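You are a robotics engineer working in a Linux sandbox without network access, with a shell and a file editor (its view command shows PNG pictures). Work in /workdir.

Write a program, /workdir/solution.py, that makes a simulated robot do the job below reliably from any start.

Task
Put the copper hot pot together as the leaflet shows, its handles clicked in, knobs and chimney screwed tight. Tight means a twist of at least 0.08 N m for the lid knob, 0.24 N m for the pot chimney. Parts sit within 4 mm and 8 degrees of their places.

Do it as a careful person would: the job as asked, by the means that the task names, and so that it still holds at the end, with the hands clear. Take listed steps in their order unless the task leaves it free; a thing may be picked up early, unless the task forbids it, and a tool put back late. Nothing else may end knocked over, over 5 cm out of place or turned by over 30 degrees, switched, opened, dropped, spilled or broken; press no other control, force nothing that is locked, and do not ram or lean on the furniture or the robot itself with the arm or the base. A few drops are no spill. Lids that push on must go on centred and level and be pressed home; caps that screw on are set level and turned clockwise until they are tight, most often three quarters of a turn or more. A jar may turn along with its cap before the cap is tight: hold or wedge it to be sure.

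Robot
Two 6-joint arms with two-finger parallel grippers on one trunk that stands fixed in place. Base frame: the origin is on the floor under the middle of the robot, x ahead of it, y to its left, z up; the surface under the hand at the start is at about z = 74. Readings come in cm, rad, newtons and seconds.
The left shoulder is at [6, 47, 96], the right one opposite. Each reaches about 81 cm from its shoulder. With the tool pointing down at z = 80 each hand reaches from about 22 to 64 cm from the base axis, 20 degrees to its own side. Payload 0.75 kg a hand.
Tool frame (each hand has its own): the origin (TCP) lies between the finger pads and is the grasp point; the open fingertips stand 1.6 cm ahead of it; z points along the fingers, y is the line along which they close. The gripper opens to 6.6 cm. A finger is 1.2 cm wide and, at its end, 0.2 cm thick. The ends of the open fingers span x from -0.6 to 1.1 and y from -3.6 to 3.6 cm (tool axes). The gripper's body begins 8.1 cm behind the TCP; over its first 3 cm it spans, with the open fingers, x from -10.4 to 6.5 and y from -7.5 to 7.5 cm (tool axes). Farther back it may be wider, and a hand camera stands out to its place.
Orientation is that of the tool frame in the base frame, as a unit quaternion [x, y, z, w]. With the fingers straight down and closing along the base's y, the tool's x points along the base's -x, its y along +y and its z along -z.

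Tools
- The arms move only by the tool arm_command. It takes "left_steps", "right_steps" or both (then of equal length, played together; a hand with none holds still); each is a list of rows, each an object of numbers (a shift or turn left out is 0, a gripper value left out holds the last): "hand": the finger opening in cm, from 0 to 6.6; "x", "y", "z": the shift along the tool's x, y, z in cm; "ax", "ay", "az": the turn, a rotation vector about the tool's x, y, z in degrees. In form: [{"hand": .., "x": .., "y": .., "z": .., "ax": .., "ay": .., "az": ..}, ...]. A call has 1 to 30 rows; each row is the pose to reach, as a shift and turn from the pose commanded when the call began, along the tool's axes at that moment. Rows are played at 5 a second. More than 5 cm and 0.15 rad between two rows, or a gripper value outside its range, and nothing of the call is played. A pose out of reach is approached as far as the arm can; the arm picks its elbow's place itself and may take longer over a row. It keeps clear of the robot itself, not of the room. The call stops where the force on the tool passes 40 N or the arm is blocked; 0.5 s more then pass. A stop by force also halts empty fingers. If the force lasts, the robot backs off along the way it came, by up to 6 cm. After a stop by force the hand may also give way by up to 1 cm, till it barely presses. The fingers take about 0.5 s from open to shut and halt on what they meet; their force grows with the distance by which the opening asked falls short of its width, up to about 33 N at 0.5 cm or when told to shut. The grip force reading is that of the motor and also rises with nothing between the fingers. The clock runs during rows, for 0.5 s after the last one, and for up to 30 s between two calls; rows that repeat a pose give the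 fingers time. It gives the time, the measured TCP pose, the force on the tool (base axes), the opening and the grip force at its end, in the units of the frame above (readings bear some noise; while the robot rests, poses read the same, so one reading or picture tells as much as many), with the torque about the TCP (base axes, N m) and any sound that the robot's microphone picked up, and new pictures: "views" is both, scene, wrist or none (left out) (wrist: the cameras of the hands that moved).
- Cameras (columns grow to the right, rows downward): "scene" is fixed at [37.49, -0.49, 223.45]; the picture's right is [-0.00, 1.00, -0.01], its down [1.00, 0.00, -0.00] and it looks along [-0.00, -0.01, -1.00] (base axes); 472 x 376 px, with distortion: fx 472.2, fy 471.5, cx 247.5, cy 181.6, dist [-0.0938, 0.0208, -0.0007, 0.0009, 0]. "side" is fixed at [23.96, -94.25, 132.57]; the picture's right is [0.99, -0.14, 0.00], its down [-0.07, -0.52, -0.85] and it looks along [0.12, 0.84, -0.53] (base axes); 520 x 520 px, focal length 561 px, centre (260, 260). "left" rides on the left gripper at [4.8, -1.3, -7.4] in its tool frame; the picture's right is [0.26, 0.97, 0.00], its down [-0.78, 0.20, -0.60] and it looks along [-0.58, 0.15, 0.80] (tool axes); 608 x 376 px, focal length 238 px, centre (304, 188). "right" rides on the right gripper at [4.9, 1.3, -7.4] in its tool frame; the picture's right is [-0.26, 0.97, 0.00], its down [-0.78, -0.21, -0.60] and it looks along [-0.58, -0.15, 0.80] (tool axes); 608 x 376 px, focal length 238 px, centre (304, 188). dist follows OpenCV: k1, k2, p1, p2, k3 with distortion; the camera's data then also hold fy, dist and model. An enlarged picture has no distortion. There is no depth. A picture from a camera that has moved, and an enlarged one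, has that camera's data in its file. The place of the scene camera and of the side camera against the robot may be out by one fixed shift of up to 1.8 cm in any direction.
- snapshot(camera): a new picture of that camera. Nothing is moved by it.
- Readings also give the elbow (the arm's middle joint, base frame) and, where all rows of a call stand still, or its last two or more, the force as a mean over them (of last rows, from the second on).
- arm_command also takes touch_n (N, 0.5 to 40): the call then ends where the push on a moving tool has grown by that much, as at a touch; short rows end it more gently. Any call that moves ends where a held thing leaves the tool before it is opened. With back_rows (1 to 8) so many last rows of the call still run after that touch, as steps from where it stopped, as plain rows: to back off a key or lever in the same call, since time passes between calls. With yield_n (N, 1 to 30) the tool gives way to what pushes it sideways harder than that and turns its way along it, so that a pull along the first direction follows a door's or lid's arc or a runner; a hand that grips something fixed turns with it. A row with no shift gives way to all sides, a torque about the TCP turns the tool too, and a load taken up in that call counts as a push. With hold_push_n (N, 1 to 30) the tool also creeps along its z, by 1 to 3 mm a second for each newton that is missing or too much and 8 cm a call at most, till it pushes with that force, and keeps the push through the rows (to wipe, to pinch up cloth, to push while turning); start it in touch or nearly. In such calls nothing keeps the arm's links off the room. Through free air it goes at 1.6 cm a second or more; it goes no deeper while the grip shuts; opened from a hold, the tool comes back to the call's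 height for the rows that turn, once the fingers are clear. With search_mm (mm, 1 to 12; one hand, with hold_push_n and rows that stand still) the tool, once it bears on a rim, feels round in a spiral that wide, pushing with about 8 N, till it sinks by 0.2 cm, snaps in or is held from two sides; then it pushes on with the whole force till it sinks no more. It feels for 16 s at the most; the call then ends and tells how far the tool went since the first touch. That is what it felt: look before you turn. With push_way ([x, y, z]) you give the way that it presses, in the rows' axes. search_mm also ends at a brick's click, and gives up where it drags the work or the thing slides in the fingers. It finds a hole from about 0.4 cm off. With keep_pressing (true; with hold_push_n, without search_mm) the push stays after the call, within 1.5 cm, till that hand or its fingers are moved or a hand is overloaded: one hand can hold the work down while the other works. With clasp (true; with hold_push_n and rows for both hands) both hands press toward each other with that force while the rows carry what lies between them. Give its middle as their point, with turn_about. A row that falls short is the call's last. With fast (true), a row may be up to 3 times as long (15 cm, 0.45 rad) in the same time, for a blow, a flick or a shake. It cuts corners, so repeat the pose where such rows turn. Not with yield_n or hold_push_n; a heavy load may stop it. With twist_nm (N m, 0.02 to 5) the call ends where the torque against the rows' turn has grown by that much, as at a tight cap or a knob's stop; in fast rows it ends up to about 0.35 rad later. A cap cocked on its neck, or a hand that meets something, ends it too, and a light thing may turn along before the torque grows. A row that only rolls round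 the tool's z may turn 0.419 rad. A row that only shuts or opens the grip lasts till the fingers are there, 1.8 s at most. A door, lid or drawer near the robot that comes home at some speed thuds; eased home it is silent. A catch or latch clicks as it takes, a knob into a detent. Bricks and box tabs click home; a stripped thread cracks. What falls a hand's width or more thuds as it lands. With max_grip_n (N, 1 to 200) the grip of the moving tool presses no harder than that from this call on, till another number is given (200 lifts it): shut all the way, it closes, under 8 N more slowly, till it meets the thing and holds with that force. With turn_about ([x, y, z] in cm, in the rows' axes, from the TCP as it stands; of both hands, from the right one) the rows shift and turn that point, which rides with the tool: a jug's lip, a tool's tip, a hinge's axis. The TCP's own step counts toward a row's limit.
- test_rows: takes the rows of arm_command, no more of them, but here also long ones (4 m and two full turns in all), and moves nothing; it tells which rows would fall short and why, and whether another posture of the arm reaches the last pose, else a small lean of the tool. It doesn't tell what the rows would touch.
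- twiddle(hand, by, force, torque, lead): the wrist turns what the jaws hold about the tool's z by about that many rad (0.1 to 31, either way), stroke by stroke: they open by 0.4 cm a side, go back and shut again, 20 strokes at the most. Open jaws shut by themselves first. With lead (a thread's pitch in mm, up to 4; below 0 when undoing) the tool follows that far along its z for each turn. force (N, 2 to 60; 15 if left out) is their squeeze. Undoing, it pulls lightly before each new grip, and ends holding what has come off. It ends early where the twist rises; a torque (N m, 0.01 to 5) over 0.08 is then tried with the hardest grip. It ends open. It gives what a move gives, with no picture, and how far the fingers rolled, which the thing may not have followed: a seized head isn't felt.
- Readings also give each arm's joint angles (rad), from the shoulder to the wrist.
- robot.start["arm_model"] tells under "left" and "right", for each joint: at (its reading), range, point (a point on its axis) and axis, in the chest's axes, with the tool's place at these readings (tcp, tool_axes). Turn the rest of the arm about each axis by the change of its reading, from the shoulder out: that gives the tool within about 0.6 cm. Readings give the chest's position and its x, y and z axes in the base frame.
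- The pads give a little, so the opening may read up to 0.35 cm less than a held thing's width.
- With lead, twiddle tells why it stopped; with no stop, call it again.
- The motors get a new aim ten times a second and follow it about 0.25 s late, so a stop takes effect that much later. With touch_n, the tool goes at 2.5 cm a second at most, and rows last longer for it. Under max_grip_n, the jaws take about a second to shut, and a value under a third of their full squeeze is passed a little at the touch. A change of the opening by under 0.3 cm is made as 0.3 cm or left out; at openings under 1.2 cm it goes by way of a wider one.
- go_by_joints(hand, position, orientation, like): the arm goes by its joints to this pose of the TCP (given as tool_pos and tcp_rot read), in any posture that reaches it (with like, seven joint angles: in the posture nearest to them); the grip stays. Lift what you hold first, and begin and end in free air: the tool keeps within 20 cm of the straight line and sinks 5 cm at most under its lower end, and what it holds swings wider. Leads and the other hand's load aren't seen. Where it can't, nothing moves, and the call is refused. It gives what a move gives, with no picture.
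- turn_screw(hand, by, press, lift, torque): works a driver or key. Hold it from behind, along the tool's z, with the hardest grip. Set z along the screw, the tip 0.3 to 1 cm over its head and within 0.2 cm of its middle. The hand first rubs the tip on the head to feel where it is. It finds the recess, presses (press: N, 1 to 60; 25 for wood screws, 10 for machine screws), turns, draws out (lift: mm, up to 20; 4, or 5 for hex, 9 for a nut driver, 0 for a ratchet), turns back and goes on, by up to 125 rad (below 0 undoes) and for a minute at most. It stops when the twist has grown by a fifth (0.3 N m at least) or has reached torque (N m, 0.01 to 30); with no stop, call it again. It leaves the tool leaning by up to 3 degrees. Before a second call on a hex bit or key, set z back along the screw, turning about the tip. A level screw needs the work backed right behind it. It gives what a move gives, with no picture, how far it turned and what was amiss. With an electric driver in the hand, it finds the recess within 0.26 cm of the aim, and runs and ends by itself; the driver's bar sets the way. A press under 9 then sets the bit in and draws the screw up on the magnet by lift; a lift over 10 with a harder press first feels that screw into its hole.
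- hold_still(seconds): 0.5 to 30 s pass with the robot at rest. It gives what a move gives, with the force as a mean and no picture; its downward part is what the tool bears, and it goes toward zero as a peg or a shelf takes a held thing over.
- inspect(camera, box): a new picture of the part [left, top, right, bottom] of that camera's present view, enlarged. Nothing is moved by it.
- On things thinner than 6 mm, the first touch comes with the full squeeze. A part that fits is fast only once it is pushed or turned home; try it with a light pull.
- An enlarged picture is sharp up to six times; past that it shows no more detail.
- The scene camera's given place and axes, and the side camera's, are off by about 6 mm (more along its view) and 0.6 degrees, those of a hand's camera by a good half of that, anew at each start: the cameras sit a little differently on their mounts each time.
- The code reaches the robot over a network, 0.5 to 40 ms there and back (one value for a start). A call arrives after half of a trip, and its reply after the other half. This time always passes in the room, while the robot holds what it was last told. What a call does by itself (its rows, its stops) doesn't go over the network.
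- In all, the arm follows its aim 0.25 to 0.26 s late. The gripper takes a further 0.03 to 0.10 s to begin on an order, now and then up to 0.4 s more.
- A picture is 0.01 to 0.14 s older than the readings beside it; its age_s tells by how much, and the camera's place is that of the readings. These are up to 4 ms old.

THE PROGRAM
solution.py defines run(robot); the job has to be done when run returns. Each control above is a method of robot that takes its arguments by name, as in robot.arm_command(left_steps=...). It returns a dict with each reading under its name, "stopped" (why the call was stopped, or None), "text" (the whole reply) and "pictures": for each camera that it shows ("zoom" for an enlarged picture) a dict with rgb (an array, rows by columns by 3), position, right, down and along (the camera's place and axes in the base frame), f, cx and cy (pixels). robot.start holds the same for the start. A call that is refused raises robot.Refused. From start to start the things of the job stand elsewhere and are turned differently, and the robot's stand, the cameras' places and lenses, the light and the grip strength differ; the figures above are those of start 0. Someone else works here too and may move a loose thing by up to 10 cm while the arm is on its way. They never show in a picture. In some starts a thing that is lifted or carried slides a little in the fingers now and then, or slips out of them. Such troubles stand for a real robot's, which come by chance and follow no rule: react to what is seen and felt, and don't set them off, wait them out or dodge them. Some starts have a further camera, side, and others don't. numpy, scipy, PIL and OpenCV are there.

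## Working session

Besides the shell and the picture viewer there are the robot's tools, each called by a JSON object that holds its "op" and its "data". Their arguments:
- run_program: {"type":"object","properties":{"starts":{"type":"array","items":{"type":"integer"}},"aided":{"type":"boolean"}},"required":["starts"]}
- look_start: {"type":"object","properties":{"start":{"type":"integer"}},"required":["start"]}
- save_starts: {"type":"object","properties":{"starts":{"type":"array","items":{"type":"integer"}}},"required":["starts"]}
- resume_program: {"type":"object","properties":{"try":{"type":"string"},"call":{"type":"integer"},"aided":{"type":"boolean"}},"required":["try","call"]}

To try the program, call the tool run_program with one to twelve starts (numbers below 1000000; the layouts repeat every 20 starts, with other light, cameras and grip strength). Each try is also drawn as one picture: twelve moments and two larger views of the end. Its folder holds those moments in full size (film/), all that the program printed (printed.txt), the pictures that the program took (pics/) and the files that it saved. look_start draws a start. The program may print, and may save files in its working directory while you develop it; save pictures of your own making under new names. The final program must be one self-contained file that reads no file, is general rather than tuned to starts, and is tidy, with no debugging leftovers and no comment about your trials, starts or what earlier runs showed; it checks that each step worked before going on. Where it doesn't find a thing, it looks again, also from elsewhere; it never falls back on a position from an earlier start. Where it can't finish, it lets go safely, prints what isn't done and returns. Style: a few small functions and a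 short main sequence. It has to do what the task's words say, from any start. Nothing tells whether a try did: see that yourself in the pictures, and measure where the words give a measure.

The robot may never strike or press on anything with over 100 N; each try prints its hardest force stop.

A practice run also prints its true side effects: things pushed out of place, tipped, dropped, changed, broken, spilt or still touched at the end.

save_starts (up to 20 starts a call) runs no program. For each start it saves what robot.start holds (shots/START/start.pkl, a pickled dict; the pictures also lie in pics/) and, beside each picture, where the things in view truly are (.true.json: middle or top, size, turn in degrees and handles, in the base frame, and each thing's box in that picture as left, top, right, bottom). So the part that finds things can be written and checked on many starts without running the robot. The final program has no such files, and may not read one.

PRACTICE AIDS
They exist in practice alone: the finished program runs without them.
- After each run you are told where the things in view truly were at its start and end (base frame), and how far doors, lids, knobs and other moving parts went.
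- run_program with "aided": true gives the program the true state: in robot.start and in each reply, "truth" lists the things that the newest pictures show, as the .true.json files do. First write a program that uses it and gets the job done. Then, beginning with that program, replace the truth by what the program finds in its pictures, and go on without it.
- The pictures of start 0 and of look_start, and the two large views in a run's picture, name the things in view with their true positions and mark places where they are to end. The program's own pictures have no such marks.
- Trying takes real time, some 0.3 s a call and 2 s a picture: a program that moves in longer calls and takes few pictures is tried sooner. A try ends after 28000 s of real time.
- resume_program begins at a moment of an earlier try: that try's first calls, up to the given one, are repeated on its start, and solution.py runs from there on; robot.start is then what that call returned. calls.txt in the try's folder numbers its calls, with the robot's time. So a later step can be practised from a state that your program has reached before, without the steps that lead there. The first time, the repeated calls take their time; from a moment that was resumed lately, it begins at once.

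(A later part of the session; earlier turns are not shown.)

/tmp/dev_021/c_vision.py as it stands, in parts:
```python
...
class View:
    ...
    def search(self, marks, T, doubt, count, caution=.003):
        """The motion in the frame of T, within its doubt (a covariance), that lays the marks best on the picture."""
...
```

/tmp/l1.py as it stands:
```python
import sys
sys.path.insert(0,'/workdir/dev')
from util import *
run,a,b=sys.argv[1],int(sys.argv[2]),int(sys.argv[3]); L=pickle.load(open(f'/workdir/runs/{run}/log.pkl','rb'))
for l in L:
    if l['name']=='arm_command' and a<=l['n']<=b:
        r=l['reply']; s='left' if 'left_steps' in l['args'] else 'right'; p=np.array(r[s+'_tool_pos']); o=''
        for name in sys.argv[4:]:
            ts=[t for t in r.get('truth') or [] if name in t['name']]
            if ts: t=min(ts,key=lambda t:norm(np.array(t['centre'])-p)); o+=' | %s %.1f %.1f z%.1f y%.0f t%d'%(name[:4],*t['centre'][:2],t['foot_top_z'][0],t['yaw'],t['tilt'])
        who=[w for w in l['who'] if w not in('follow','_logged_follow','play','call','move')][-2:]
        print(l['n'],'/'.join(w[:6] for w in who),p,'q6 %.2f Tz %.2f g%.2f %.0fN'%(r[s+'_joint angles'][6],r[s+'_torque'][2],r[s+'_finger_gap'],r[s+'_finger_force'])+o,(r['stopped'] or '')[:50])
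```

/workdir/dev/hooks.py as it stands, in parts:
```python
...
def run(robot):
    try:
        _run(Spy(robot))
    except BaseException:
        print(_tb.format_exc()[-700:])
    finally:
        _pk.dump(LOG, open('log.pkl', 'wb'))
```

View /workdir/runs/023_start4/film.png

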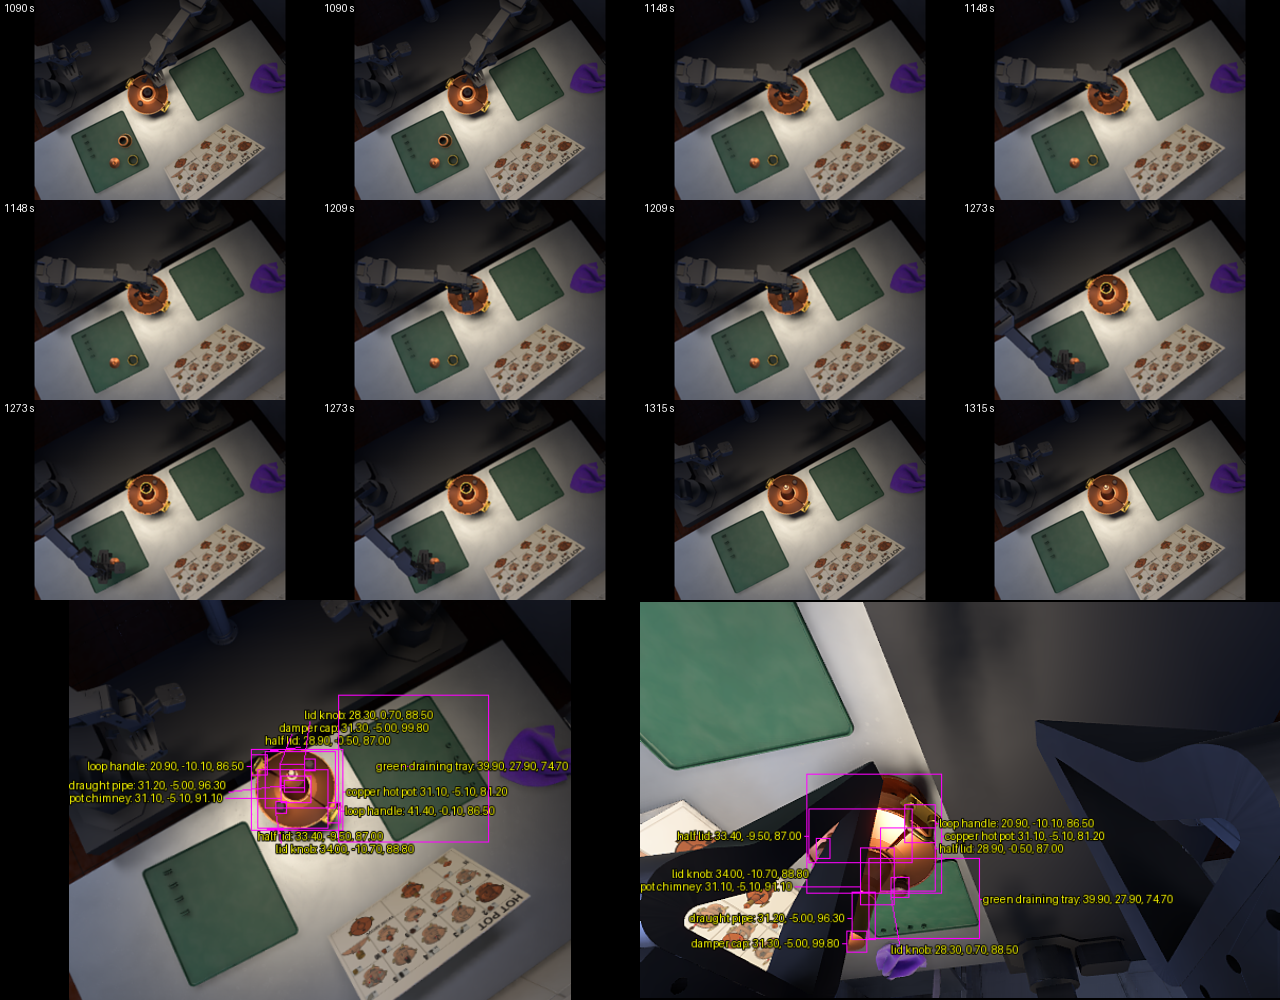

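```bash
cd /workdir; cp /tmp/l1.py dev/l1.py; nproc; df -h /workdir | tail -1; du -sh runs
```

```text
2
/dev/vda        252G  2.7G   79G   4% /
1.1G	runs
```

{"op": "run_program", "data": {"starts": [100,101,102,103,104,105,106,107,108,109,110,111], "aided": true}}

```text
start 100: the program ran to its end; ended at 1354 s after 1103 calls; force stops 0; side effects: none; picture: runs/024_start100/film.png
truly, at the start (base frame, cm): copper hot pot middle [44.5, -8.0, 81.2], turned -90.0 degrees; ash pan middle [27.5, 16.5, 76.0], turned 180.0 degrees; fire grate middle [34.2, -31.0, 78.5], turned -93.0 degrees; charcoal stick middle [33.7, -40.0, 78.1], turned -93.0 degrees; broth divider middle [31.1, -52.0, 76.9], turned -93.0 degrees; broth divider middle [35.1, -52.2, 76.9], turned -93.0 degrees; broth divider middle [39.1, -52.4, 76.9], turned -93.0 degrees; broth divider middle [43.1, -52.6, 76.9], turned -93.0 degrees; half lid middle [37.5, 17.5, 75.9], turned -90.0 degrees; half lid middle [50.3, 17.5, 75.9], turned -90.0 degrees; draught pipe middle [55.6, -33.1, 76.9], turned -93.0 degrees; damper cap middle [52.1, -42.9, 76.1], turned -93.0 degrees; loop handle middle [42.0, 34.5, 77.3], turned -90.0 degrees; loop handle middle [51.0, 34.5, 77.3], turned -90.0 degrees; lid knob middle [27.0, 34.5, 75.7], turned -90.0 degrees; lid knob middle [33.0, 34.5, 75.7], turned -90.0 degrees
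truly, at the end (base frame, cm): copper hot pot middle [30.6, -7.9, 81.2], turned -158.0 degrees; ash pan middle [29.0, -3.8, 76.2], turned -158.0 degrees; fire grate middle [30.6, -8.0, 86.6], turned -83.0 degrees; charcoal stick middle [30.5, -8.0, 86.7], turned -83.0 degrees; broth divider middle [28.1, -13.7, 82.5], turned -113.0 degrees; broth divider middle [36.4, -10.4, 82.5], turned -23.0 degrees; broth divider middle [24.8, -5.4, 82.5], turned 157.0 degrees; broth divider middle [33.1, -2.1, 82.5], turned 67.0 degrees; half lid middle [28.7, -3.2, 87.0], turned -159.0 degrees; half lid middle [32.4, -12.6, 87.0], turned 21.0 degrees; draught pipe middle [30.6, -7.9, 96.3], turned -90.0 degrees; damper cap middle [30.5, -8.0, 99.8], turned -84.0 degrees; loop handle middle [20.0, -12.1, 86.6], turned -158.0 degrees; loop handle middle [41.2, -3.7, 86.6], turned -158.0 degrees; lid knob middle [32.9, -13.9, 88.5], turned 102.0 degrees; lid knob middle [28.2, -1.9, 88.5], turned -86.0 degrees

start 101: the program ran to its end; ended at 1531 s after 1252 calls; force stops 0; side effects: none; picture: runs/024_start101/film.png
truly, at the start (base frame, cm): copper hot pot middle [49.5, -8.0, 81.2], turned -90.0 degrees; ash pan middle [32.9, 17.7, 76.0], turned 178.0 degrees; fire grate middle [39.9, -28.4, 78.5], turned -105.0 degrees; charcoal stick middle [37.6, -37.1, 78.1], turned -105.0 degrees; broth divider middle [32.5, -48.3, 76.9], turned -105.0 degrees; broth divider middle [36.4, -49.3, 76.9], turned -105.0 degrees; broth divider middle [40.3, -50.4, 76.9], turned -105.0 degrees; broth divider middle [44.1, -51.4, 76.9], turned -105.0 degrees; half lid middle [42.9, 18.2, 75.9], turned -92.0 degrees; half lid middle [55.7, 17.7, 75.9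], turned -92.0 degrees; draught pipe middle [60.4, -34.9, 76.9], turned -105.0 degrees; damper cap middle [54.9, -43.8, 76.1], turned -105.0 degrees; loop handle middle [48.2, 35.0, 77.3], turned -92.0 degrees; loop handle middle [57.2, 34.6, 77.3], turned -92.0 degrees; lid knob middle [33.2, 35.7, 75.7], turned -92.0 degrees; lid knob middle [39.2, 35.4, 75.7], turned -92.0 degrees
truly, at the end (base frame, cm): copper hot pot middle [33.7, -6.4, 81.2], turned -149.0 degrees; ash pan middle [31.5, -2.7, 76.2], turned -149.0 degrees; fire grate middle [33.7, -6.6, 86.6], turned -75.0 degrees; charcoal stick middle [33.6, -6.6, 86.7], turned -75.0 degrees; broth divider middle [32.1, -12.5, 82.5], turned -104.0 degrees; broth divider middle [39.8, -8.0, 82.5], turned -14.0 degrees; broth divider middle [27.6, -4.9, 82.5], turned 166.0 degrees; half lid middle [31.2, -2.2, 87.0], turned -150.0 degrees; half lid middle [36.2, -10.8, 87.0], turned 30.0 degrees; draught pipe middle [33.8, -6.4, 96.3], turned -102.0 degrees; damper cap middle [33.8, -6.5, 99.8], turned -105.0 degrees; loop handle middle [23.9, -12.2, 86.6], turned 31.0 degrees; loop handle middle [43.6, -0.7, 86.5], turned -150.0 degrees; lid knob middle [36.9, -12.0, 88.5], turned 93.0 degrees; lid knob middle [30.5, -1.0, 88.5], turned -90.0 degrees; pot chimney middle [33.7, -6.4, 91.1], turned -180.0 degrees
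trouble: the chimney does not go in

start 102: the program ran to its end; ended at 984 s after 717 calls; force stops 0; side effects: hotpot knob0 is still touched; picture: runs/024_start102/film.png
truly, at the start (base frame, cm): copper hot pot middle [44.5, -13.0, 81.2], turned -90.0 degrees; ash pan middle [27.5, 11.5, 76.0], turned 180.0 degrees; fire grate middle [33.7, -33.1, 78.5], turned -87.0 degrees; charcoal stick middle [34.1, -42.1, 78.1], turned -87.0 degrees; broth divider middle [32.7, -54.3, 76.9], turned -87.0 degrees; broth divider middle [36.7, -54.1, 76.9], turned -87.0 degrees; broth divider middle [40.7, -54.0, 76.9], turned -87.0 degrees; broth divider middle [44.7, -53.8, 76.9], turned -87.0 degrees; half lid middle [37.5, 12.5, 75.9], turned -90.0 degrees; half lid middle [50.3, 12.5, 75.9], turned -90.0 degrees; draught pipe middle [55.3, -33.2, 76.9], turned -87.0 degrees; damper cap middle [52.7, -43.3, 76.1], turned -87.0 degrees; loop handle middle [42.0, 29.5, 77.3], turned -90.0 degrees; loop handle middle [51.0, 29.5, 77.3], turned -90.0 degrees; lid knob middle [27.0, 29.5, 75.7], turned -90.0 degrees; lid knob middle [33.0, 29.5, 75.7], turned -90.0 degrees
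truly, at the end (base frame, cm): copper hot pot middle [32.2, -12.5, 81.2], turned 23.0 degrees; ash pan middle [33.8, -16.6, 76.2], turned 23.0 degrees; fire grate middle [32.0, -12.6, 86.6], turned 110.0 degrees; charcoal stick middle [31.9, -12.6, 86.7], turned 111.0 degrees; broth divider middle [34.6, -6.7, 82.5], turned 68.0 degrees; broth divider middle [26.3, -10.2, 82.5], turned 158.0 degrees; broth divider middle [38.0, -14.9, 82.5], turned -22.0 degrees; broth divider middle [29.7, -18.4, 82.5], turned -112.0 degrees; half lid middle [34.0, -17.2, 87.0], turned 23.0 degrees; half lid middle [30.2, -7.9, 87.0], turned -158.0 degrees; draught pipe middle [55.3, -33.2, 76.9], turned -87.0 degrees; damper cap middle [52.7, -43.3, 76.1], turned -87.0 degrees; loop handle middle [42.7, -8.2, 86.5], turned -157.0 degrees; loop handle middle [21.6, -16.9, 86.6], turned 23.0 degrees; lid knob middle [11.6, 26.8, 103.8], turned -165.0 degrees; lid knob middle [33.0, 29.5, 75.7], turned -90.0 degrees
trouble: a place is out of the left arm's reach
trouble: a place is out of the left arm's reach
trouble: a place is out of the left arm's reach
Traceback (most recent call last):
  File "solution.py", line 1597, in run
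    _run(Spy(robot))
    ~~~~^^^^^^^^^^^^
  File "solution.py", line 1509, in run
    persist(world, install, min((t for t in world.all(kind) if not t.placed), key=lambda t: t.pose[0, 3]))
    ~~~~~~~^^^^^^^^^^^^^^^^^^^^^^^^^^^^^^^^^^^^^^^^^^^^^^^^^^^^^^^^^^^^^^^^^^^^^^^^^^^^^^^^^^^^^^^^^^^^^^^
  File "solution.py", line 1484, in persist
    raise Mishap("it was tried several times")
<run_path>.Mishap: it was tried several times

start 103: the program ran to its end; ended at 1192 s after 1010 calls; force stops 0; side effects: hotpot lid1 is still touched; picture: runs/024_start103/film.png
truly, at the start (base frame, cm): copper hot pot middle [49.5, -3.0, 81.2], turned -90.0 degrees; ash pan middle [32.5, 21.5, 76.0], turned 180.0 degrees; fire grate middle [37.7, -25.1, 78.5], turned -100.0 degrees; charcoal stick middle [36.2, -34.0, 78.1], turned -100.0 degrees; broth divider middle [32.2, -45.6, 76.9], turned -100.0 degrees; broth divider middle [36.2, -46.2, 76.9], turned -100.0 degrees; broth divider middle [40.1, -46.9, 76.9], turned -100.0 degrees; broth divider middle [44.1, -47.6, 76.9], turned -100.0 degrees; half lid middle [42.5, 22.5, 75.9], turned -90.0 degrees; half lid middle [55.3, 22.5, 75.9], turned -90.0 degrees; draught pipe middle [58.8, -29.6, 76.9], turned -100.0 degrees; damper cap middle [54.1, -39.0, 76.1], turned -100.0 degrees; loop handle middle [47.0, 39.5, 77.3], turned -90.0 degrees; loop handle middle [56.0, 39.5, 77.3], turned -90.0 degrees; lid knob middle [32.0, 39.5, 75.7], turned -90.0 degrees; lid knob middle [38.0, 39.5, 75.7], turned -90.0 degrees
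truly, at the end (base frame, cm): copper hot pot middle [36.8, -5.4, 81.2], turned -61.0 degrees; ash pan middle [33.0, -7.5, 76.2], turned -62.0 degrees; fire grate middle [36.9, -5.3, 86.6], turned 12.0 degrees; charcoal stick middle [37.0, -5.4, 86.7], turned -2.0 degrees; broth divider middle [42.9, -7.1, 82.5], turned -16.0 degrees; broth divider middle [38.6, 0.7, 82.5], turned 74.0 degrees; broth divider middle [35.1, -11.5, 82.5], turned -106.0 degrees; broth divider middle [30.4, -3.6, 82.5], turned 164.0 degrees; half lid middle [32.5, -8.0, 87.0], turned -60.0 degrees; half lid middle [41.2, -2.9, 87.7], turned 119.0 degrees; draught pipe middle [58.8, -29.6, 76.9], turned -100.0 degrees; damper cap middle [54.1, -39.0, 76.1], turned -100.0 degrees; loop handle middle [42.4, -15.3, 86.6], turned 119.0 degrees; loop handle middle [31.3, 4.6, 86.5], turned -61.0 degrees; lid knob middle [32.0, 39.5, 75.7], turned -90.0 degrees; lid knob middle [38.0, 39.5, 75.7], turned -90.0 degrees
trouble: the lid does not go in
trouble: the lid does not go in
trouble: the lid does not go in
Traceback (most recent call last):
  File "solution.py", line 1597, in run
    _run(Spy(robot))
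    ~~~~^^^^^^^^^^^^
  File "solution.py", line 1509, in run
    persist(world, install, min((t for t in world.all(kind) if not t.placed), key=lambda t: t.pose[0, 3]))
    ~~~~~~~^^^^^^^^^^^^^^^^^^^^^^^^^^^^^^^^^^^^^^^^^^^^^^^^^^^^^^^^^^^^^^^^^^^^^^^^^^^^^^^^^^^^^^^^^^^^^^^
  File "solution.py", line 1484, in persist
    raise Mishap("it was tried several times")
<run_path>.Mishap: it was tried several times

start 104: the program ran to its end; ended at 1328 s after 1064 calls; force stops 0; side effects: none; picture: runs/024_start104/film.png
truly, at the start (base frame, cm): copper hot pot middle [44.5, -3.0, 81.2], turned -90.0 degrees; ash pan middle [27.1, 22.7, 76.0], turned -13.0 degrees; fire grate middle [34.3, -26.3, 78.5], turned -94.0 degrees; charcoal stick middle [33.7, -35.3, 78.1], turned -94.0 degrees; broth divider middle [30.9, -47.2, 76.9], turned -94.0 degrees; broth divider middle [34.8, -47.5, 76.9], turned -94.0 degrees; broth divider middle [38.8, -47.8, 76.9], turned -94.0 degrees; broth divider middle [42.8, -48.0, 76.9], turned -94.0 degrees; half lid middle [37.1, 23.5, 75.9], turned -92.0 degrees; half lid middle [49.9, 23.0, 75.9], turned -92.0 degrees; draught pipe middle [55.6, -28.7, 76.9], turned -94.0 degrees; damper cap middle [52.0, -38.5, 76.1], turned -94.0 degrees; loop handle middle [42.4, 40.3, 77.3], turned -92.0 degrees; loop handle middle [51.4, 40.0, 77.3], turned -92.0 degrees; lid knob middle [27.4, 41.0, 75.7], turned -92.0 degrees; lid knob middle [33.4, 40.7, 75.7], turned -92.0 degrees
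truly, at the end (base frame, cm): copper hot pot middle [31.2, -4.9, 81.2], turned -153.0 degrees; ash pan middle [29.1, -1.0, 76.2], turned -152.0 degrees; fire grate middle [31.2, -4.9, 86.6], turned -78.0 degrees; charcoal stick middle [31.2, -5.0, 86.7], turned -62.0 degrees; broth divider middle [29.3, -10.9, 82.5], turned -108.0 degrees; broth divider middle [37.5, -6.9, 82.5], turned -18.0 degrees; broth divider middle [25.0, -2.9, 82.5], turned 162.0 degrees; broth divider middle [33.1, 1.1, 82.5], turned 72.0 degrees; half lid middle [28.8, -0.3, 87.0], turned -152.0 degrees; half lid middle [33.5, -9.3, 87.0], turned 27.0 degrees; draught pipe middle [31.2, -4.9, 96.3], turned -98.0 degrees; damper cap middle [31.1, -4.9, 99.8], turned -95.0 degrees; loop handle middle [21.0, -10.1, 86.5], turned 27.0 degrees; loop handle middle [41.3, 0.3, 86.5], turned -153.0 degrees; lid knob middle [34.2, -10.5, 88.5], turned 84.0 degrees; lid knob middle [28.1, 0.9, 88.5], turned -93.0 degrees
trouble: the left arm stopped: stopped in row 6 (left hand): the held thing left the tool; the commanded pose is now the measured one

start 105: the program ran to its end; ended at 1297 s after 1041 calls; force stops 0; side effects: none; picture: runs/024_start105/film.png
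truly, at the start (base frame, cm): copper hot pot middle [46.4, 1.9, 81.2], turned -90.0 degrees; ash pan middle [27.5, 26.5, 76.0], turned -180.0 degrees; fire grate middle [29.8, -21.0, 78.5], turned -82.0 degrees; charcoal stick middle [31.0, -29.9, 78.1], turned -82.0 degrees; broth divider middle [30.6, -42.2, 76.9], turned -82.0 degrees; broth divider middle [34.6, -41.7, 76.9], turned -82.0 degrees; broth divider middle [38.5, -41.1, 76.9], turned -82.0 degrees; broth divider middle [42.5, -40.6, 76.9], turned -82.0 degrees; half lid middle [37.4, 27.5, 75.9], turned -90.0 degrees; half lid middle [50.2, 27.5, 75.9], turned -90.0 degrees; draught pipe middle [51.2, -19.1, 76.9], turned -82.0 degrees; damper cap middle [49.6, -29.4, 76.1], turned -82.0 degrees; loop handle middle [42.0, 44.5, 77.3], turned -90.0 degrees; loop handle middle [51.0, 44.5, 77.3], turned -90.0 degrees; lid knob middle [27.0, 44.5, 75.7], turned -90.0 degrees; lid knob middle [33.0, 44.5, 75.7], turned -90.0 degrees
truly, at the end (base frame, cm): copper hot pot middle [32.2, -1.9, 81.2], turned 28.0 degrees; ash pan middle [34.2, -5.8, 76.2], turned 28.0 degrees; fire grate middle [32.2, -2.0, 86.6], turned 118.0 degrees; charcoal stick middle [32.2, -2.0, 86.7], turned 103.0 degrees; broth divider middle [34.0, 4.1, 82.5], turned 73.0 degrees; broth divider middle [26.1, -0.1, 82.5], turned 163.0 degrees; broth divider middle [38.2, -3.7, 82.5], turned -17.0 degrees; broth divider middle [30.4, -8.0, 82.5], turned -107.0 degrees; half lid middle [34.6, -6.4, 87.0], turned 28.0 degrees; half lid middle [29.8, 2.7, 87.0], turned -153.0 degrees; draught pipe middle [32.3, -1.9, 96.3], turned -84.0 degrees; damper cap middle [32.2, -1.8, 99.8], turned -84.0 degrees; loop handle middle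 [42.3, 3.4, 86.5], turned -152.0 degrees; loop handle middle [22.1, -7.2, 86.5], turned 28.0 degrees; lid knob middle [35.2, -7.6, 88.5], turned 94.0 degrees; lid knob middle [29.2, 3.9, 88.5], turned -88.0 degrees

start 106: the program ran to its end; ended at 1340 s after 1089 calls; force stops 0; side effects: none; picture: runs/024_start106/film.png
truly, at the start (base frame, cm): copper hot pot middle [44.5, -3.0, 81.2], turned -90.0 degrees; ash pan middle [29.5, 22.4, 76.0], turned 179.0 degrees; fire grate middle [33.6, -23.1, 78.5], turned -92.0 degrees; charcoal stick middle [33.3, -32.1, 78.1], turned -92.0 degrees; broth divider middle [31.0, -44.2, 76.9], turned -92.0 degrees; broth divider middle [35.0, -44.3, 76.9], turned -92.0 degrees; broth divider middle [39.0, -44.4, 76.9], turned -92.0 degrees; broth divider middle [43.0, -44.5, 76.9], turned -92.0 degrees; half lid middle [39.5, 23.2, 75.9], turned -91.0 degrees; half lid middle [52.3, 22.9, 75.9], turned -91.0 degrees; draught pipe middle [55.0, -24.8, 76.9], turned -92.0 degrees; damper cap middle [51.8, -34.7, 76.1], turned -92.0 degrees; loop handle middle [44.4, 40.1, 77.3], turned -91.0 degrees; loop handle middle [53.4, 39.9, 77.3], turned -91.0 degrees; lid knob middle [29.4, 40.4, 75.7], turned -91.0 degrees; lid knob middle [35.4, 40.3, 75.7], turned -91.0 degrees
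truly, at the end (base frame, cm): copper hot pot middle [31.7, -4.0, 81.2], turned 27.0 degrees; ash pan middle [33.7, -8.0, 76.2], turned 27.0 degrees; fire grate middle [31.7, -4.0, 86.6], turned 100.0 degrees; charcoal stick middle [31.7, -4.0, 86.7], turned 115.0 degrees; broth divider middle [33.6, 2.0, 82.5], turned 72.0 degrees; broth divider middle [37.7, -6.0, 82.5], turned -18.0 degrees; broth divider middle [29.8, -10.0, 82.5], turned -108.0 degrees; half lid middle [33.9, -8.6, 87.0], turned 26.0 degrees; half lid middle [29.6, 0.5, 87.0], turned -154.0 degrees; draught pipe middle [31.8, -4.0, 96.3], turned -96.0 degrees; damper cap middle [31.9, -4.0, 99.8], turned -96.0 degrees; loop handle middle [41.9, 1.0, 86.5], turned -153.0 degrees; loop handle middle [21.5, -9.1, 86.5], turned 27.0 degrees; lid knob middle [34.5, -9.8, 88.5], turned 84.0 degrees; lid knob middle [29.0, 1.8, 88.5], turned -90.0 degrees; pot chimney middle [31.7, -4.0, 91.1], turned 89.0 degrees

start 107: the program ran to its end; ended at 1416 s after 1137 calls; force stops 0; side effects: none; picture: runs/024_start107/film.png
truly, at the start (base frame, cm): copper hot pot middle [45.7, 0.0, 81.2], turned -180.0 degrees; ash pan middle [32.5, 26.5, 76.0], turned 180.0 degrees; fire grate middle [38.2, -19.5, 78.5], turned -92.0 degrees; charcoal stick middle [37.9, -28.5, 78.1], turned -92.0 degrees; broth divider middle [35.5, -40.5, 76.9], turned -92.0 degrees; broth divider middle [39.5, -40.7, 76.9], turned -92.0 degrees; broth divider middle [43.5, -40.8, 76.9], turned -92.0 degrees; broth divider middle [47.5, -40.9, 76.9], turned -92.0 degrees; half lid middle [42.5, 27.5, 75.9], turned -90.0 degrees; half lid middle [55.3, 27.5, 75.9], turned -90.0 degrees;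 draught pipe middle [59.7, -21.1, 76.9], turned -92.0 degrees; damper cap middle [56.3, -31.0, 76.1], turned -92.0 degrees; loop handle middle [47.0, 44.5, 77.3], turned -90.0 degrees; loop handle middle [56.0, 44.5, 77.3], turned -90.0 degrees; lid knob middle [32.0, 44.5, 75.7], turned -90.0 degrees; lid knob middle [38.0, 44.5, 75.7], turned -90.0 degrees
truly, at the end (base frame, cm): copper hot pot middle [34.0, -0.2, 81.2], turned 30.0 degrees; ash pan middle [36.2, -4.0, 76.2], turned 30.0 degrees; fire grate middle [34.0, -0.3, 86.6], turned 106.0 degrees; charcoal stick middle [34.0, -0.3, 86.7], turned 30.0 degrees; broth divider middle [35.6, 5.9, 82.5], turned 76.0 degrees; broth divider middle [27.9, 1.4, 82.5], turned 165.0 degrees; broth divider middle [40.1, -1.9, 82.5], turned -15.0 degrees; broth divider middle [32.4, -6.4, 82.5], turned -105.0 degrees; half lid middle [31.4, 4.2, 87.0], turned -150.0 degrees; half lid middle [36.6, -4.6, 87.0], turned 30.0 degrees; draught pipe middle [33.9, -0.3, 96.3], turned -93.0 degrees; damper cap middle [33.9, -0.4, 99.8], turned -91.0 degrees; loop handle middle [24.1, -5.9, 86.5], turned 30.0 degrees; loop handle middle [43.9, 5.4, 86.5], turned -150.0 degrees; lid knob middle [37.2, -5.8, 88.5], turned 91.0 degrees; lid knob middle [30.7, 5.4, 88.5], turned -89.0 degrees
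trouble: the pot is not where it should be
trouble: the left arm stopped: stopped in row 2 (left hand): the held thing left the tool; the commanded pose is now the measured one

start 108: the program ran to its end; ended at 1381 s after 1116 calls; force stops 0; side effects: none; picture: runs/024_start108/film.png
truly, at the start (base frame, cm): copper hot pot middle [40.1, 2.1, 81.2], turned -5.0 degrees; ash pan middle [32.7, 26.7, 76.0], turned 179.0 degrees; fire grate middle [34.5, -21.0, 78.5], turned -88.0 degrees; charcoal stick middle [34.8, -30.0, 78.1], turned -88.0 degrees; broth divider middle [33.2, -42.1, 76.9], turned -88.0 degrees; broth divider middle [37.2, -42.0, 76.9], turned -88.0 degrees; broth divider middle [41.2, -41.9, 76.9], turned -88.0 degrees; broth divider middle [45.2, -41.7, 76.9], turned -88.0 degrees; half lid middle [42.7, 27.6, 75.9], turned -91.0 degrees; half lid middle [55.5, 27.4, 75.9], turned -91.0 degrees; draught pipe middle [56.0, -21.3, 76.9], turned -88.0 degrees; damper cap middle [53.4, -31.4, 76.1], turned -88.0 degrees; loop handle middle [47.5, 44.5, 77.3], turned -91.0 degrees; loop handle middle [56.5, 44.4, 77.3], turned -91.0 degrees; lid knob middle [32.5, 44.7, 75.7], turned -91.0 degrees; lid knob middle [38.5, 44.6, 75.7], turned -91.0 degrees
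truly, at the end (base frame, cm): copper hot pot middle [35.4, -2.6, 81.2], turned 31.0 degrees; ash pan middle [37.7, -6.5, 76.2], turned 30.0 degrees; fire grate middle [35.5, -2.8, 86.6], turned 105.0 degrees; charcoal stick middle [35.5, -2.8, 86.7], turned 76.0 degrees; broth divider middle [37.0, 3.5, 82.5], turned 76.0 degrees; broth divider middle [41.6, -4.2, 82.5], turned -14.0 degrees; broth divider middle [33.9, -8.8, 82.5], turned -104.0 degrees; half lid middle [38.0, -7.1, 87.0], turned 30.0 degrees; half lid middle [32.9, 1.9, 87.0], turned -151.0 degrees; draught pipe middle [35.5, -2.6, 96.3], turned -88.0 degrees; damper cap middle [35.5, -2.6, 99.8], turned -88.0 degrees; loop handle middle [45.3, 3.1, 86.6], turned -149.0 degrees; loop handle middle [25.6, -8.4, 86.6], turned 31.0 degrees; lid knob middle [38.7, -8.3, 88.5], turned 90.0 degrees; lid knob middle [32.2, 3.1, 88.5], turned -89.0 degrees; pot chimney middle [35.4, -2.6, 91.1], turned 81.0 degrees

start 109: the program ran to its end; ended at 1272 s after 1050 calls; force stops 0; side effects: none; picture: runs/024_start109/film.png
truly, at the start (base frame, cm): copper hot pot middle [44.5, 2.0, 81.2], turned -90.0 degrees; ash pan middle [27.5, 26.5, 76.0], turned 180.0 degrees; fire grate middle [31.6, -18.1, 78.5], turned -98.0 degrees; charcoal stick middle [30.3, -27.0, 78.1], turned -98.0 degrees; broth divider middle [26.6, -38.7, 76.9], turned -98.0 degrees; broth divider middle [30.5, -39.3, 76.9], turned -98.0 degrees; broth divider middle [34.5, -39.8, 76.9], turned -98.0 degrees; broth divider middle [38.5, -40.4, 76.9], turned -98.0 degrees; half lid middle [37.5, 27.5, 75.9], turned -90.0 degrees; half lid middle [50.3, 27.5, 75.9], turned -90.0 degrees; draught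 pipe middle [52.7, -22.1, 76.9], turned -98.0 degrees; damper cap middle [48.3, -31.6, 76.1], turned -98.0 degrees; loop handle middle [42.0, 44.5, 77.3], turned -90.0 degrees; loop handle middle [51.0, 44.5, 77.3], turned -90.0 degrees; lid knob middle [27.0, 44.5, 75.7], turned -90.0 degrees; lid knob middle [33.0, 44.5, 75.7], turned -90.0 degrees
truly, at the end (base frame, cm): copper hot pot middle [29.8, 1.2, 81.2], turned 116.0 degrees; ash pan middle [33.8, 3.1, 76.2], turned 115.0 degrees; fire grate middle [29.7, 1.2, 86.6], turned -169.0 degrees; charcoal stick middle [29.8, 1.2, 86.7], turned -124.0 degrees; broth divider middle [23.8, 3.3, 82.5], turned 161.0 degrees; broth divider middle [27.7, -4.8, 82.5], turned -109.0 degrees; broth divider middle [31.9, 7.2, 82.5], turned 71.0 degrees; broth divider middle [35.8, -0.9, 82.5], turned -19.0 degrees; half lid middle [25.2, -0.9, 87.0], turned -65.0 degrees; half lid middle [34.2, 3.6, 87.0], turned 117.0 degrees; draught pipe middle [29.8, 1.2, 96.3], turned -100.0 degrees; damper cap middle [29.9, 1.2, 99.8], turned -101.0 degrees; loop handle middle [34.7, -9.1, 86.5], turned 116.0 degrees; loop handle middle [24.8, 11.4, 86.5], turned -64.0 degrees; lid knob middle [24.0, -1.5, 88.5], turned -95.0 degrees; lid knob middle [35.4, 4.2, 88.5], turned -96.0 degrees
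trouble: the grate is not where it should be

start 110: the program ran to its end; ended at 78 s after 32 calls; force stops 0; side effects: none; picture: runs/024_start110/film.png
truly, at the start (base frame, cm): copper hot pot middle [52.7, 2.3, 81.2], turned -172.0 degrees; ash pan middle [32.5, 26.5, 76.0], turned 180.0 degrees; fire grate middle [37.6, -21.8, 78.5], turned -90.0 degrees; charcoal stick middle [37.7, -30.8, 78.1], turned -90.0 degrees; broth divider middle [35.8, -43.0, 76.9], turned -90.0 degrees; broth divider middle [39.8, -42.9, 76.9], turned -90.0 degrees; broth divider middle [43.8, -42.9, 76.9], turned -90.0 degrees; broth divider middle [47.8, -42.9, 76.9], turned -90.0 degrees; half lid middle [42.5, 27.5, 75.9], turned -90.0 degrees; half lid middle [55.3, 27.5, 75.9], turned -90.0 degrees; draught pipe middle [59.1, -22.7, 76.9], turned -90.0 degrees; damper cap middle [56.2, -32.7, 76.1], turned -90.0 degrees; loop handle middle [47.0, 44.5, 77.3], turned -90.0 degrees; loop handle middle [56.0, 44.5, 77.3], turned -90.0 degrees; lid knob middle [32.0, 44.5, 75.7], turned -90.0 degrees; lid knob middle [38.0, 44.5, 75.7], turned -90.0 degrees
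truly, at the end (base frame, cm): copper hot pot middle [59.1, -3.7, 81.2], turned -171.0 degrees; ash pan middle [32.5, 26.5, 76.0], turned 180.0 degrees; fire grate middle [37.6, -21.8, 78.5], turned -90.0 degrees; charcoal stick middle [37.7, -30.8, 78.1], turned -90.0 degrees; broth divider middle [35.8, -43.0, 76.9], turned -90.0 degrees; broth divider middle [39.8, -42.9, 76.9], turned -90.0 degrees; broth divider middle [43.8, -42.9, 76.9], turned -90.0 degrees; broth divider middle [47.8, -42.9, 76.9], turned -90.0 degrees; half lid middle [42.5, 27.5, 75.9], turned -90.0 degrees; half lid middle [55.3, 27.5, 75.9], turned -90.0 degrees; draught pipe middle [59.1, -22.7, 76.9], turned -90.0 degrees; damper cap middle [56.2, -32.7, 76.1], turned -90.0 degrees; loop handle middle [47.0, 44.5, 77.3], turned -90.0 degrees; loop handle middle [56.0, 44.5, 77.3], turned -90.0 degrees; lid knob middle [32.0, 44.5, 75.7], turned -90.0 degrees; lid knob middle [38.0, 44.5, 75.7], turned -90.0 degrees
trouble: the pot is not where it should be
trouble: the pot is not where it should be
trouble: the pot is not where it should be
Traceback (most recent call last):
  File "solution.py", line 1597, in run
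    _run(Spy(robot))
    ~~~~^^^^^^^^^^^^
  File "solution.py", line 1509, in run
    persist(world, install, min((t for t in world.all(kind) if not t.placed), key=lambda t: t.pose[0, 3]))
    ~~~~~~~^^^^^^^^^^^^^^^^^^^^^^^^^^^^^^^^^^^^^^^^^^^^^^^^^^^^^^^^^^^^^^^^^^^^^^^^^^^^^^^^^^^^^^^^^^^^^^^
  File "solution.py", line 1484, in persist
    raise Mishap("it was tried several times")
<run_path>.Mishap: it was tried several times

start 111: the program ran to its end; ended at 1285 s after 1056 calls; force stops 0; side effects: none; picture: runs/024_start111/film.png
truly, at the start (base frame, cm): copper hot pot middle [49.5, -8.0, 81.2], turned -90.0 degrees; ash pan middle [32.3, 16.8, 76.0], turned -177.0 degrees; fire grate middle [39.9, -28.0, 78.5], turned -100.0 degrees; charcoal stick middle [38.4, -36.9, 78.1], turned -100.0 degrees; broth divider middle [34.4, -48.5, 76.9], turned -100.0 degrees; broth divider middle [38.4, -49.2, 76.9], turned -100.0 degrees; broth divider middle [42.3, -49.8, 76.9], turned -100.0 degrees; broth divider middle [46.3, -50.5, 76.9], turned -100.0 degrees; half lid middle [42.2, 18.3, 75.9], turned -87.0 degrees; half lid middle [54.9, 19.0, 75.9], turned -87.0 degrees; draught pipe middle [61.0, -32.6, 76.9], turned -100.0 degrees; damper cap middle [56.3, -42.0, 76.1], turned -100.0 degrees; loop handle middle [45.8, 35.5, 77.3], turned -87.0 degrees; loop handle middle [54.8, 36.0, 77.3], turned -87.0 degrees; lid knob middle [30.8, 34.7, 75.7], turned -87.0 degrees; lid knob middle [36.8, 35.0, 75.7], turned -87.0 degrees
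truly, at the end (base frame, cm): copper hot pot middle [34.5, -7.4, 81.2], turned -150.0 degrees; ash pan middle [32.3, -3.6, 76.2], turned -150.0 degrees; fire grate middle [34.4, -7.3, 86.6], turned -76.0 degrees; charcoal stick middle [34.3, -7.3, 86.7], turned -77.0 degrees; broth divider middle [32.7, -13.5, 82.5], turned -105.0 degrees; broth divider middle [40.5, -9.1, 82.5], turned -15.0 degrees; broth divider middle [28.4, -5.7, 82.5], turned 165.0 degrees; broth divider middle [36.1, -1.3, 82.5], turned 74.0 degrees; half lid middle [32.0, -2.8, 87.0], turned -152.0 degrees; half lid middle [36.9, -11.9, 87.0], turned 29.0 degrees; draught pipe middle [34.4, -7.4, 96.3], turned -103.0 degrees; damper cap middle [34.5, -7.3, 99.8], turned -101.0 degrees; loop handle middle [24.5, -13.0, 86.5], turned 30.0 degrees; loop handle middle [44.4, -1.8, 86.5], turned -151.0 degrees; lid knob middle [37.5, -13.0, 88.5], turned 94.0 degrees; lid knob middle [31.4, -1.6, 88.5], turned -84.0 degrees
```

```bash
cd /workdir; cp -r dev /tmp/dev_024; python3 dev/brief.py 024_start10{0,1,2,3,4} | cut -c1-420
```

```text
024_start100 
 k0@18 t50 POT pan -0.3 0.0 -0.2 /0d 
 k1@93 t146 peck+(0.09) grate -0.5 -0.3 0.5 /0d 
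 k2@129 t194 peck+(0.20) charcoal -0.9 -0.1 2.1 /0d 
 k3@167 t241 peck+(0.02) divider 0.2 0.1 0.0 /0d 
 k4@201 t286 peck+(-0.08) divider 0.6 0.4 -0.2 /0d 
 k5@239 t334 peck-(4.24) peck+(-0.10) divider 0.6 0.4 -0.0 /0d 
 k6@285 t392 POT peck+(-0.02) divider 0.6 0.1 -0.1 /0d 
 k7@361 t492 peck+(0.11) handle 1.7 -1.1 0.3 /0d 
 k8@398 t543 POT peck+(0.26) handle -0.6 -0.5 -0.5 /0d 
 k9@464 t632 peck+(0.23) lid 0.7 -0.7 0.6 /1d 
 k10@500 t677 peck+(0.28) lid -0.9 -0.3 1.8 /0d 
 k11@538 t726 POT peck+(0.08) S0.02 S0.04 S0.04 T(0.13 0.09 0.10 0.19) knob -0.3 -0.1 -1.3 /0d 
 k12@729 t939 POT yaw-5 peck+(0.12) S0.06 S0.03 S0.01 T(0.07 0.13 0.12 0.20) knob 0.7 -0.3 -0.3 /0d 
 k13@910 t1138 peck+(0.66) S0.09 S0.09 T(0.23 0.09 0.47 0.47) chimney 0.4 0.4 -0.1 /0d 
 k14@1028 t1260 peck+(-0.01) pipe -0.5 -0.5 0.5 /0d 
 k15@1067 t1308 peck+(0.04) cap -0.1 -0.1 0.3 /0d
024_start101 
 k0@18 t49 POT pan 0.1 -0.7 -0.2 /0d 
 k1@91 t146 peck+(0.10) grate 0.6 -0.7 0.5 /0d 
 k2@122 t189 peck+(0.20) charcoal 1.4 1.1 1.7 /0d 
 k3@159 t236 peck-(0.43) peck+(0.27) divider -1.5 0.7 0.1 /0d 
 k4@208 t299 peck-(4.20) peck-(4.15) peck-(3.26) moved@257 divider -0.4 0.4 0.2 2.1 2.0 -1.5 peck+(-0.05) divider -0.1 0.4 -0.2 /0d 
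 k5@279 t378 peck+(-0.05) divider 0.1 -0.4 -0.2 /0d 
 k6@310 t421 POT peck+(-0.09) divider 0.8 0.5 -0.2 /0d 
 k7@396 t531 peck+(0.30) handle -1.0 -0.4 0.0 /0d 
 k8@428 t572 POT peck+(0.44) snap@484 6N handle -0.9 -0.7 -0.8 /0d 
 k9@490 t658 peck+(0.22) lid 0.7 -0.3 0.6 /0d 
 k10@522 t699 POT peck+(0.29) lid 0.1 -0.1 1.2 /0d 
 k11@612 t821 peck+(0.09) S0.05 S0.05 S0.05 T(0.05 0.12 0.12 0.19) knob 0.3 -0.4 -0.8 /0d 
 k12@743 t956 POT POT moved@808 knob 0.1 0.3 -0.1 -0.2 -0.1 -0.0 peck+(0.03) S0.03 S0.03 S0.07 T(-0.01 0.07 0.15 0.15) knob 0.9 -0.1 -0.6 /0d 
 k13@936 t1185 peck-(0.88) peck-(1.00) peck-(0.98) peck-(0.98) peck-(0.98) peck-(0.99) peck-(0.96) peck-(0.99) peck-(0.92) peck-(1.09) peck-(1.15) peck-(0.95) !!1084 the chimney does not go in!! again pot 0.40 by -0.1 -0.2 peck+(0.68) S0.10 S0.09 T(0.05 0.22 0.42 0.46) chimney 0.9 -0.5 -0.2 /0d 
 k14@1192 t1450 peck+(0.13) pipe -0.0 -0.1 1.2 /0d 
 k15@1223 t1490 peck+(0.08) cap 0.5 -0.2 0.1 /1d
024_start102 
 k0@18 t51 POT blocked pan 0.4 0.3 -0.3 /0d 
 k1@101 t155 peck+(0.01) grate 0.7 0.8 0.4 /0d 
 k2@132 t199 peck+(0.18) charcoal -0.3 -0.8 1.8 /0d 
 k3@170 t246 peck+(-0.03) divider -0.0 0.1 -0.2 /0d 
 k4@201 t288 peck+(-0.03) divider 0.4 -0.2 -0.2 /1d 
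 k5@232 t329 peck+(-0.02) divider 0.7 -0.3 -0.1 /0d 
 k6@263 t373 POT peck+(0.05) divider 0.5 -0.1 -0.2 /0d 
 k7@332 t466 POT peck+(0.36) snap@385 18N handle -0.8 -0.1 -0.8 /0d 
 k8@391 t544 POT POT POT yaw4 POT POT peck+(0.30) handle -0.3 0.2 0.0 /0d 
 k9@542 t745 POT peck+(0.18) lid -0.0 1.3 1.2 /0d 
 k10@634 t869 POT peck+(0.15) lid 0.5 1.0 1.2 /0d 
 k11@703 t962 !!713 a place is out of the left arm's reach!! again pot 0.56 by -0.1 -0.0 !!716 a place is out of the left arm's reach!! again pot 0.53 by 0.0 0.0 !!717 a place is out of the left arm's reach!!
024_start103 
 k0@18 t49 POT pan -0.4 -0.5 -0.1 /0d 
 k1@94 t152 peck+(0.11) grate -0.2 1.0 0.4 /0d 
 k2@129 t197 peck+(0.22) charcoal 0.6 -0.9 2.1 /0d 
 k3@160 t239 peck+(0.17) divider -0.8 -0.1 -0.1 /0d 
 k4@192 t281 peck+(-0.05) divider 1.0 -0.2 -0.3 /0d 
 k5@232 t332 peck+(-0.05) divider 0.8 -0.2 -0.1 /0d 
 k6@267 t381 POT peck+(-0.00) divider 1.0 -0.3 -0.2 /0d 
 k7@340 t477 peck-(1.04) peck+(0.93) handle -1.4 0.5 -0.2 /0d 
 k8@379 t527 POT peck+(0.36) snap@440 24N handle -0.8 -0.6 -0.4 /0d 
 k9@446 t617 peck+(0.30) lid 1.2 -0.2 0.9 /0d 
 k10@480 t660 moved@496 lid 0.0 0.1 -0.4 1.8 0.1 0.2 peck-(0.33) peck-(0.83) peck-(0.37) peck-(0.44) peck-(0.45) peck-(0.40) peck-(0.41) peck-(0.99) peck-(0.44) peck-(0.85) peck-(0.81) peck-(0.62) !!660 the lid does not go in!! again pot 0.51 by -0.0 0.1 peck-(0.89) peck-(0.79) peck-(0.76) peck-(0.74) peck-(0.79) peck-(0.78) peck-(0.77) peck-(0.78) peck-(0.36) peck-(0.74) peck-(0.40) peck-(0.74) !!834 the lid does no
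024_start104 
 k0@18 t48 POT pan 0.1 -0.4 0.1 /0d 
 k1@93 t154 peck+(0.13) grate -0.1 -0.0 0.2 /0d 
 k2@128 t199 peck+(0.24) charcoal -0.6 -0.3 2.0 /0d 
 k3@167 t248 peck+(-0.00) divider 0.7 0.4 -0.3 /0d 
 k4@202 t293 peck+(-0.01) divider 0.4 -0.2 -0.3 /0d 
 k5@241 t342 peck+(-0.03) divider 0.9 -0.1 -0.2 /0d 
 k6@275 t388 POT peck+(0.08) divider 0.4 0.1 -0.2 /0d 
 k7@361 t499 !!371 the left arm stopped: stopped in row 6 (left hand): the held thing lef!! again pot 0.47 by -0.0 0.1 again handle 1.26 by -0.1 0.2 moved@392 handle -0.1 0.1 -0.8 0.7 1.0 -0.4 peck+(0.36) snap@399 6N handle -1.4 -0.7 -0.7 /0d 
 k8@405 t559 POT peck+(0.31) snap@465 12N handle -1.2 -0.5 -0.4 /0d 
 k9@471 t648 peck+(0.19) lid 0.9 -0.6 0.4 /0d 
 k10@499 t685 peck+(0.22) lid -1.2 0.4 0.6 /1d 
 k11@531 t728 POT peck+(0.07) S0.03 S0.07 S0.04 T(-0.03 0.06 0.11 0.23) knob 0.2 -0.1 -0.5 /0d 
 k12@699 t916 POT peck+(0.19) S0.06 S0.04 S0.06 T(0.01 0.09 0.09 0.14) knob -0.2 -0.5 -0.8 /0d 
 k13@875 t1112 peck+(0.64) S0.09 S0.08 T(0.08 0.27 0.27 0.28) chimney -0.7 0.4 -0.0 /0d 
 k14@993 t1239 peck+(0.02) pipe -0.4 -0.0 0.3 /0d 
 k15@1033 t1288 peck+(0.08) cap -0.1 0.1 -0.1 /0d
```

```bash
cd /workdir; cat > dev/odd.py <<'E'
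"""python3 dev/odd.py RUN... : only the steps of brief.py with something odd in them"""
import subprocess,sys,re
for line in subprocess.run(['python3','/workdir/dev/brief.py']+sys.argv[1:],capture_output=True,text=True).stdout.splitlines():
    odd=not line.startswith(' k') or re.search(r'!!|peck-|moved|blocked|thud|crack|POT.*POT|yaw|again',line) or ('handle' in line and 'snap' not in line)
    m=re.search(r'(\w+) (-?[\d.]+) (-?[\d.]+) (-?[\d.]+) /(\d+)d',line)
    if m and (max(abs(float(x)) for x in m.groups()[1:4])>2.5 or int(m[5])>2): odd=True
    if odd: print(line[:int(__import__('os').environ.get('W',330))])
E
python3 dev/odd.py 024_start1{05,06,07,08,09,10,11}; python3 dev/brief.py 024_start1?? | grep -o "T([^)]*) [a-z]*" | awk '{print $NF, $(NF-2), $(NF-1)}' | sort | tr '\n' ';'; grep -h "heard" runs/024_start1*/calls.txt | head -3; python3 dev/brief.py 024_start1?? | grep -o "peck[+-]([-0-9.]*)[^k]*lid" | grep -o "([0-9.]*)" | tr '\n' ' '
```

```text
024_start105 
024_start106 
 k4@197 t285 peck-(4.26) peck+(-0.11) divider 0.7 0.2 -0.2 /0d 
 k5@243 t339 peck-(0.48) peck+(0.30) divider 0.8 -0.5 -0.2 /0d 
 k7@365 t498 peck-(1.24) peck+(0.28) snap@409 12N handle -1.2 -0.6 -0.7 /0d 
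 k9@482 t643 moved@498 lid -0.1 0.1 -0.2 -0.9 0.3 1.7 peck+(0.19) lid 1.0 0.2 0.7 /0d 
024_start107 
 k0@18 t52 moved@21 pot 2.3 -0.5 -0.2 -0.3 0.2 0.4 !!23 the pot is not where it should be!! again pot 0.53 by -5.8 1.2 again pan 0.76 by -0.1 -0.0 POT !!56 the left arm stopped: stopped in row 2 (left hand): the held thing lef!! again pot 0.56 by 0.0 -0.2 again pan 0.76 by -0.1 -2.6 pan 0.3 -0.3 0.2 /0d 
 k8@436 t598 POT POT peck+(0.36) snap@524 6N handle -0.9 -0.6 -0.3 /0d 
024_start108 
 k0@18 t52 POT POT pan 0.3 -0.4 -0.0 /0d 
 k7@368 t506 peck-(1.18) peck+(0.29) handle -1.0 -0.6 -0.1 /0d 
 k8@412 t558 POT peck+(0.26) handle -0.6 -0.7 -0.7 /0d 
 k11@542 t732 POT POT yaw6 peck+(0.32) S0.13 S0.04 S0.02 T(-0.01 0.06 0.09 0.21) knob 0.8 -0.1 -1.0 /0d 
 k14@1032 t1279 peck-(0.70) peck+(0.03) pipe 0.3 -0.1 0.0 /1d 
024_start109 
 k1@91 t142 !!96 the grate is not where it should be!! again pot 0.52 by 0.2 0.2 again grate 0.46 by -1.3 -2.7 peck+(0.09) grate 0.5 -0.5 0.5 /0d 
 k4@212 t299 peck-(4.27) peck+(-0.22) divider 1.2 0.3 -0.3 /0d 
 k8@437 t587 POT POT peck+(0.38) snap@517 18N handle -0.7 -0.5 -0.4 /0d 
024_start110 
 k0@18 t51 !!20 the pot is not where it should be!! again pot 0.51 by -5.4 6.9 again pan 0.79 by -0.0 0.1 !!25 the pot is not where it should be!! again pot 0.53 by -0.1 -0.1 again pan 0.78 by -0.0 0.0 !!32 the pot is not where it should be!!
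024_start111 
 k5@237 t325 peck-(4.40) peck-(4.24) peck+(-0.05) divider -0.2 0.1 -0.2 /0d Traceback (most recent call last):
  File "/workdir/dev/brief.py", line 7, in <module>
    L=pickle.load(open(f'/workdir/runs/{run}/log.pkl','rb')); out=[run]; t=0
                  ~~~~^^^^^^^^^^^^^^^^^^^^^^^^^^^^^^^^^^^^^
FileNotFoundError: [Errno 2] No such file or directory: '/workdir/runs/024_start1??/log.pkl'
Traceback (most recent call last):
  File "/workdir/dev/brief.py", line 7, in <module>
    L=pickle.load(open(f'/workdir/runs/{run}/log.pkl','rb')); out=[run]; t=0
                  ~~~~^^^^^^^^^^^^^^^^^^^^^^^^^^^^^^^^^^^^^
FileNotFoundError: [Errno 2] No such file or directory: '/workdir/runs/024_start1??/log.pkl'
```

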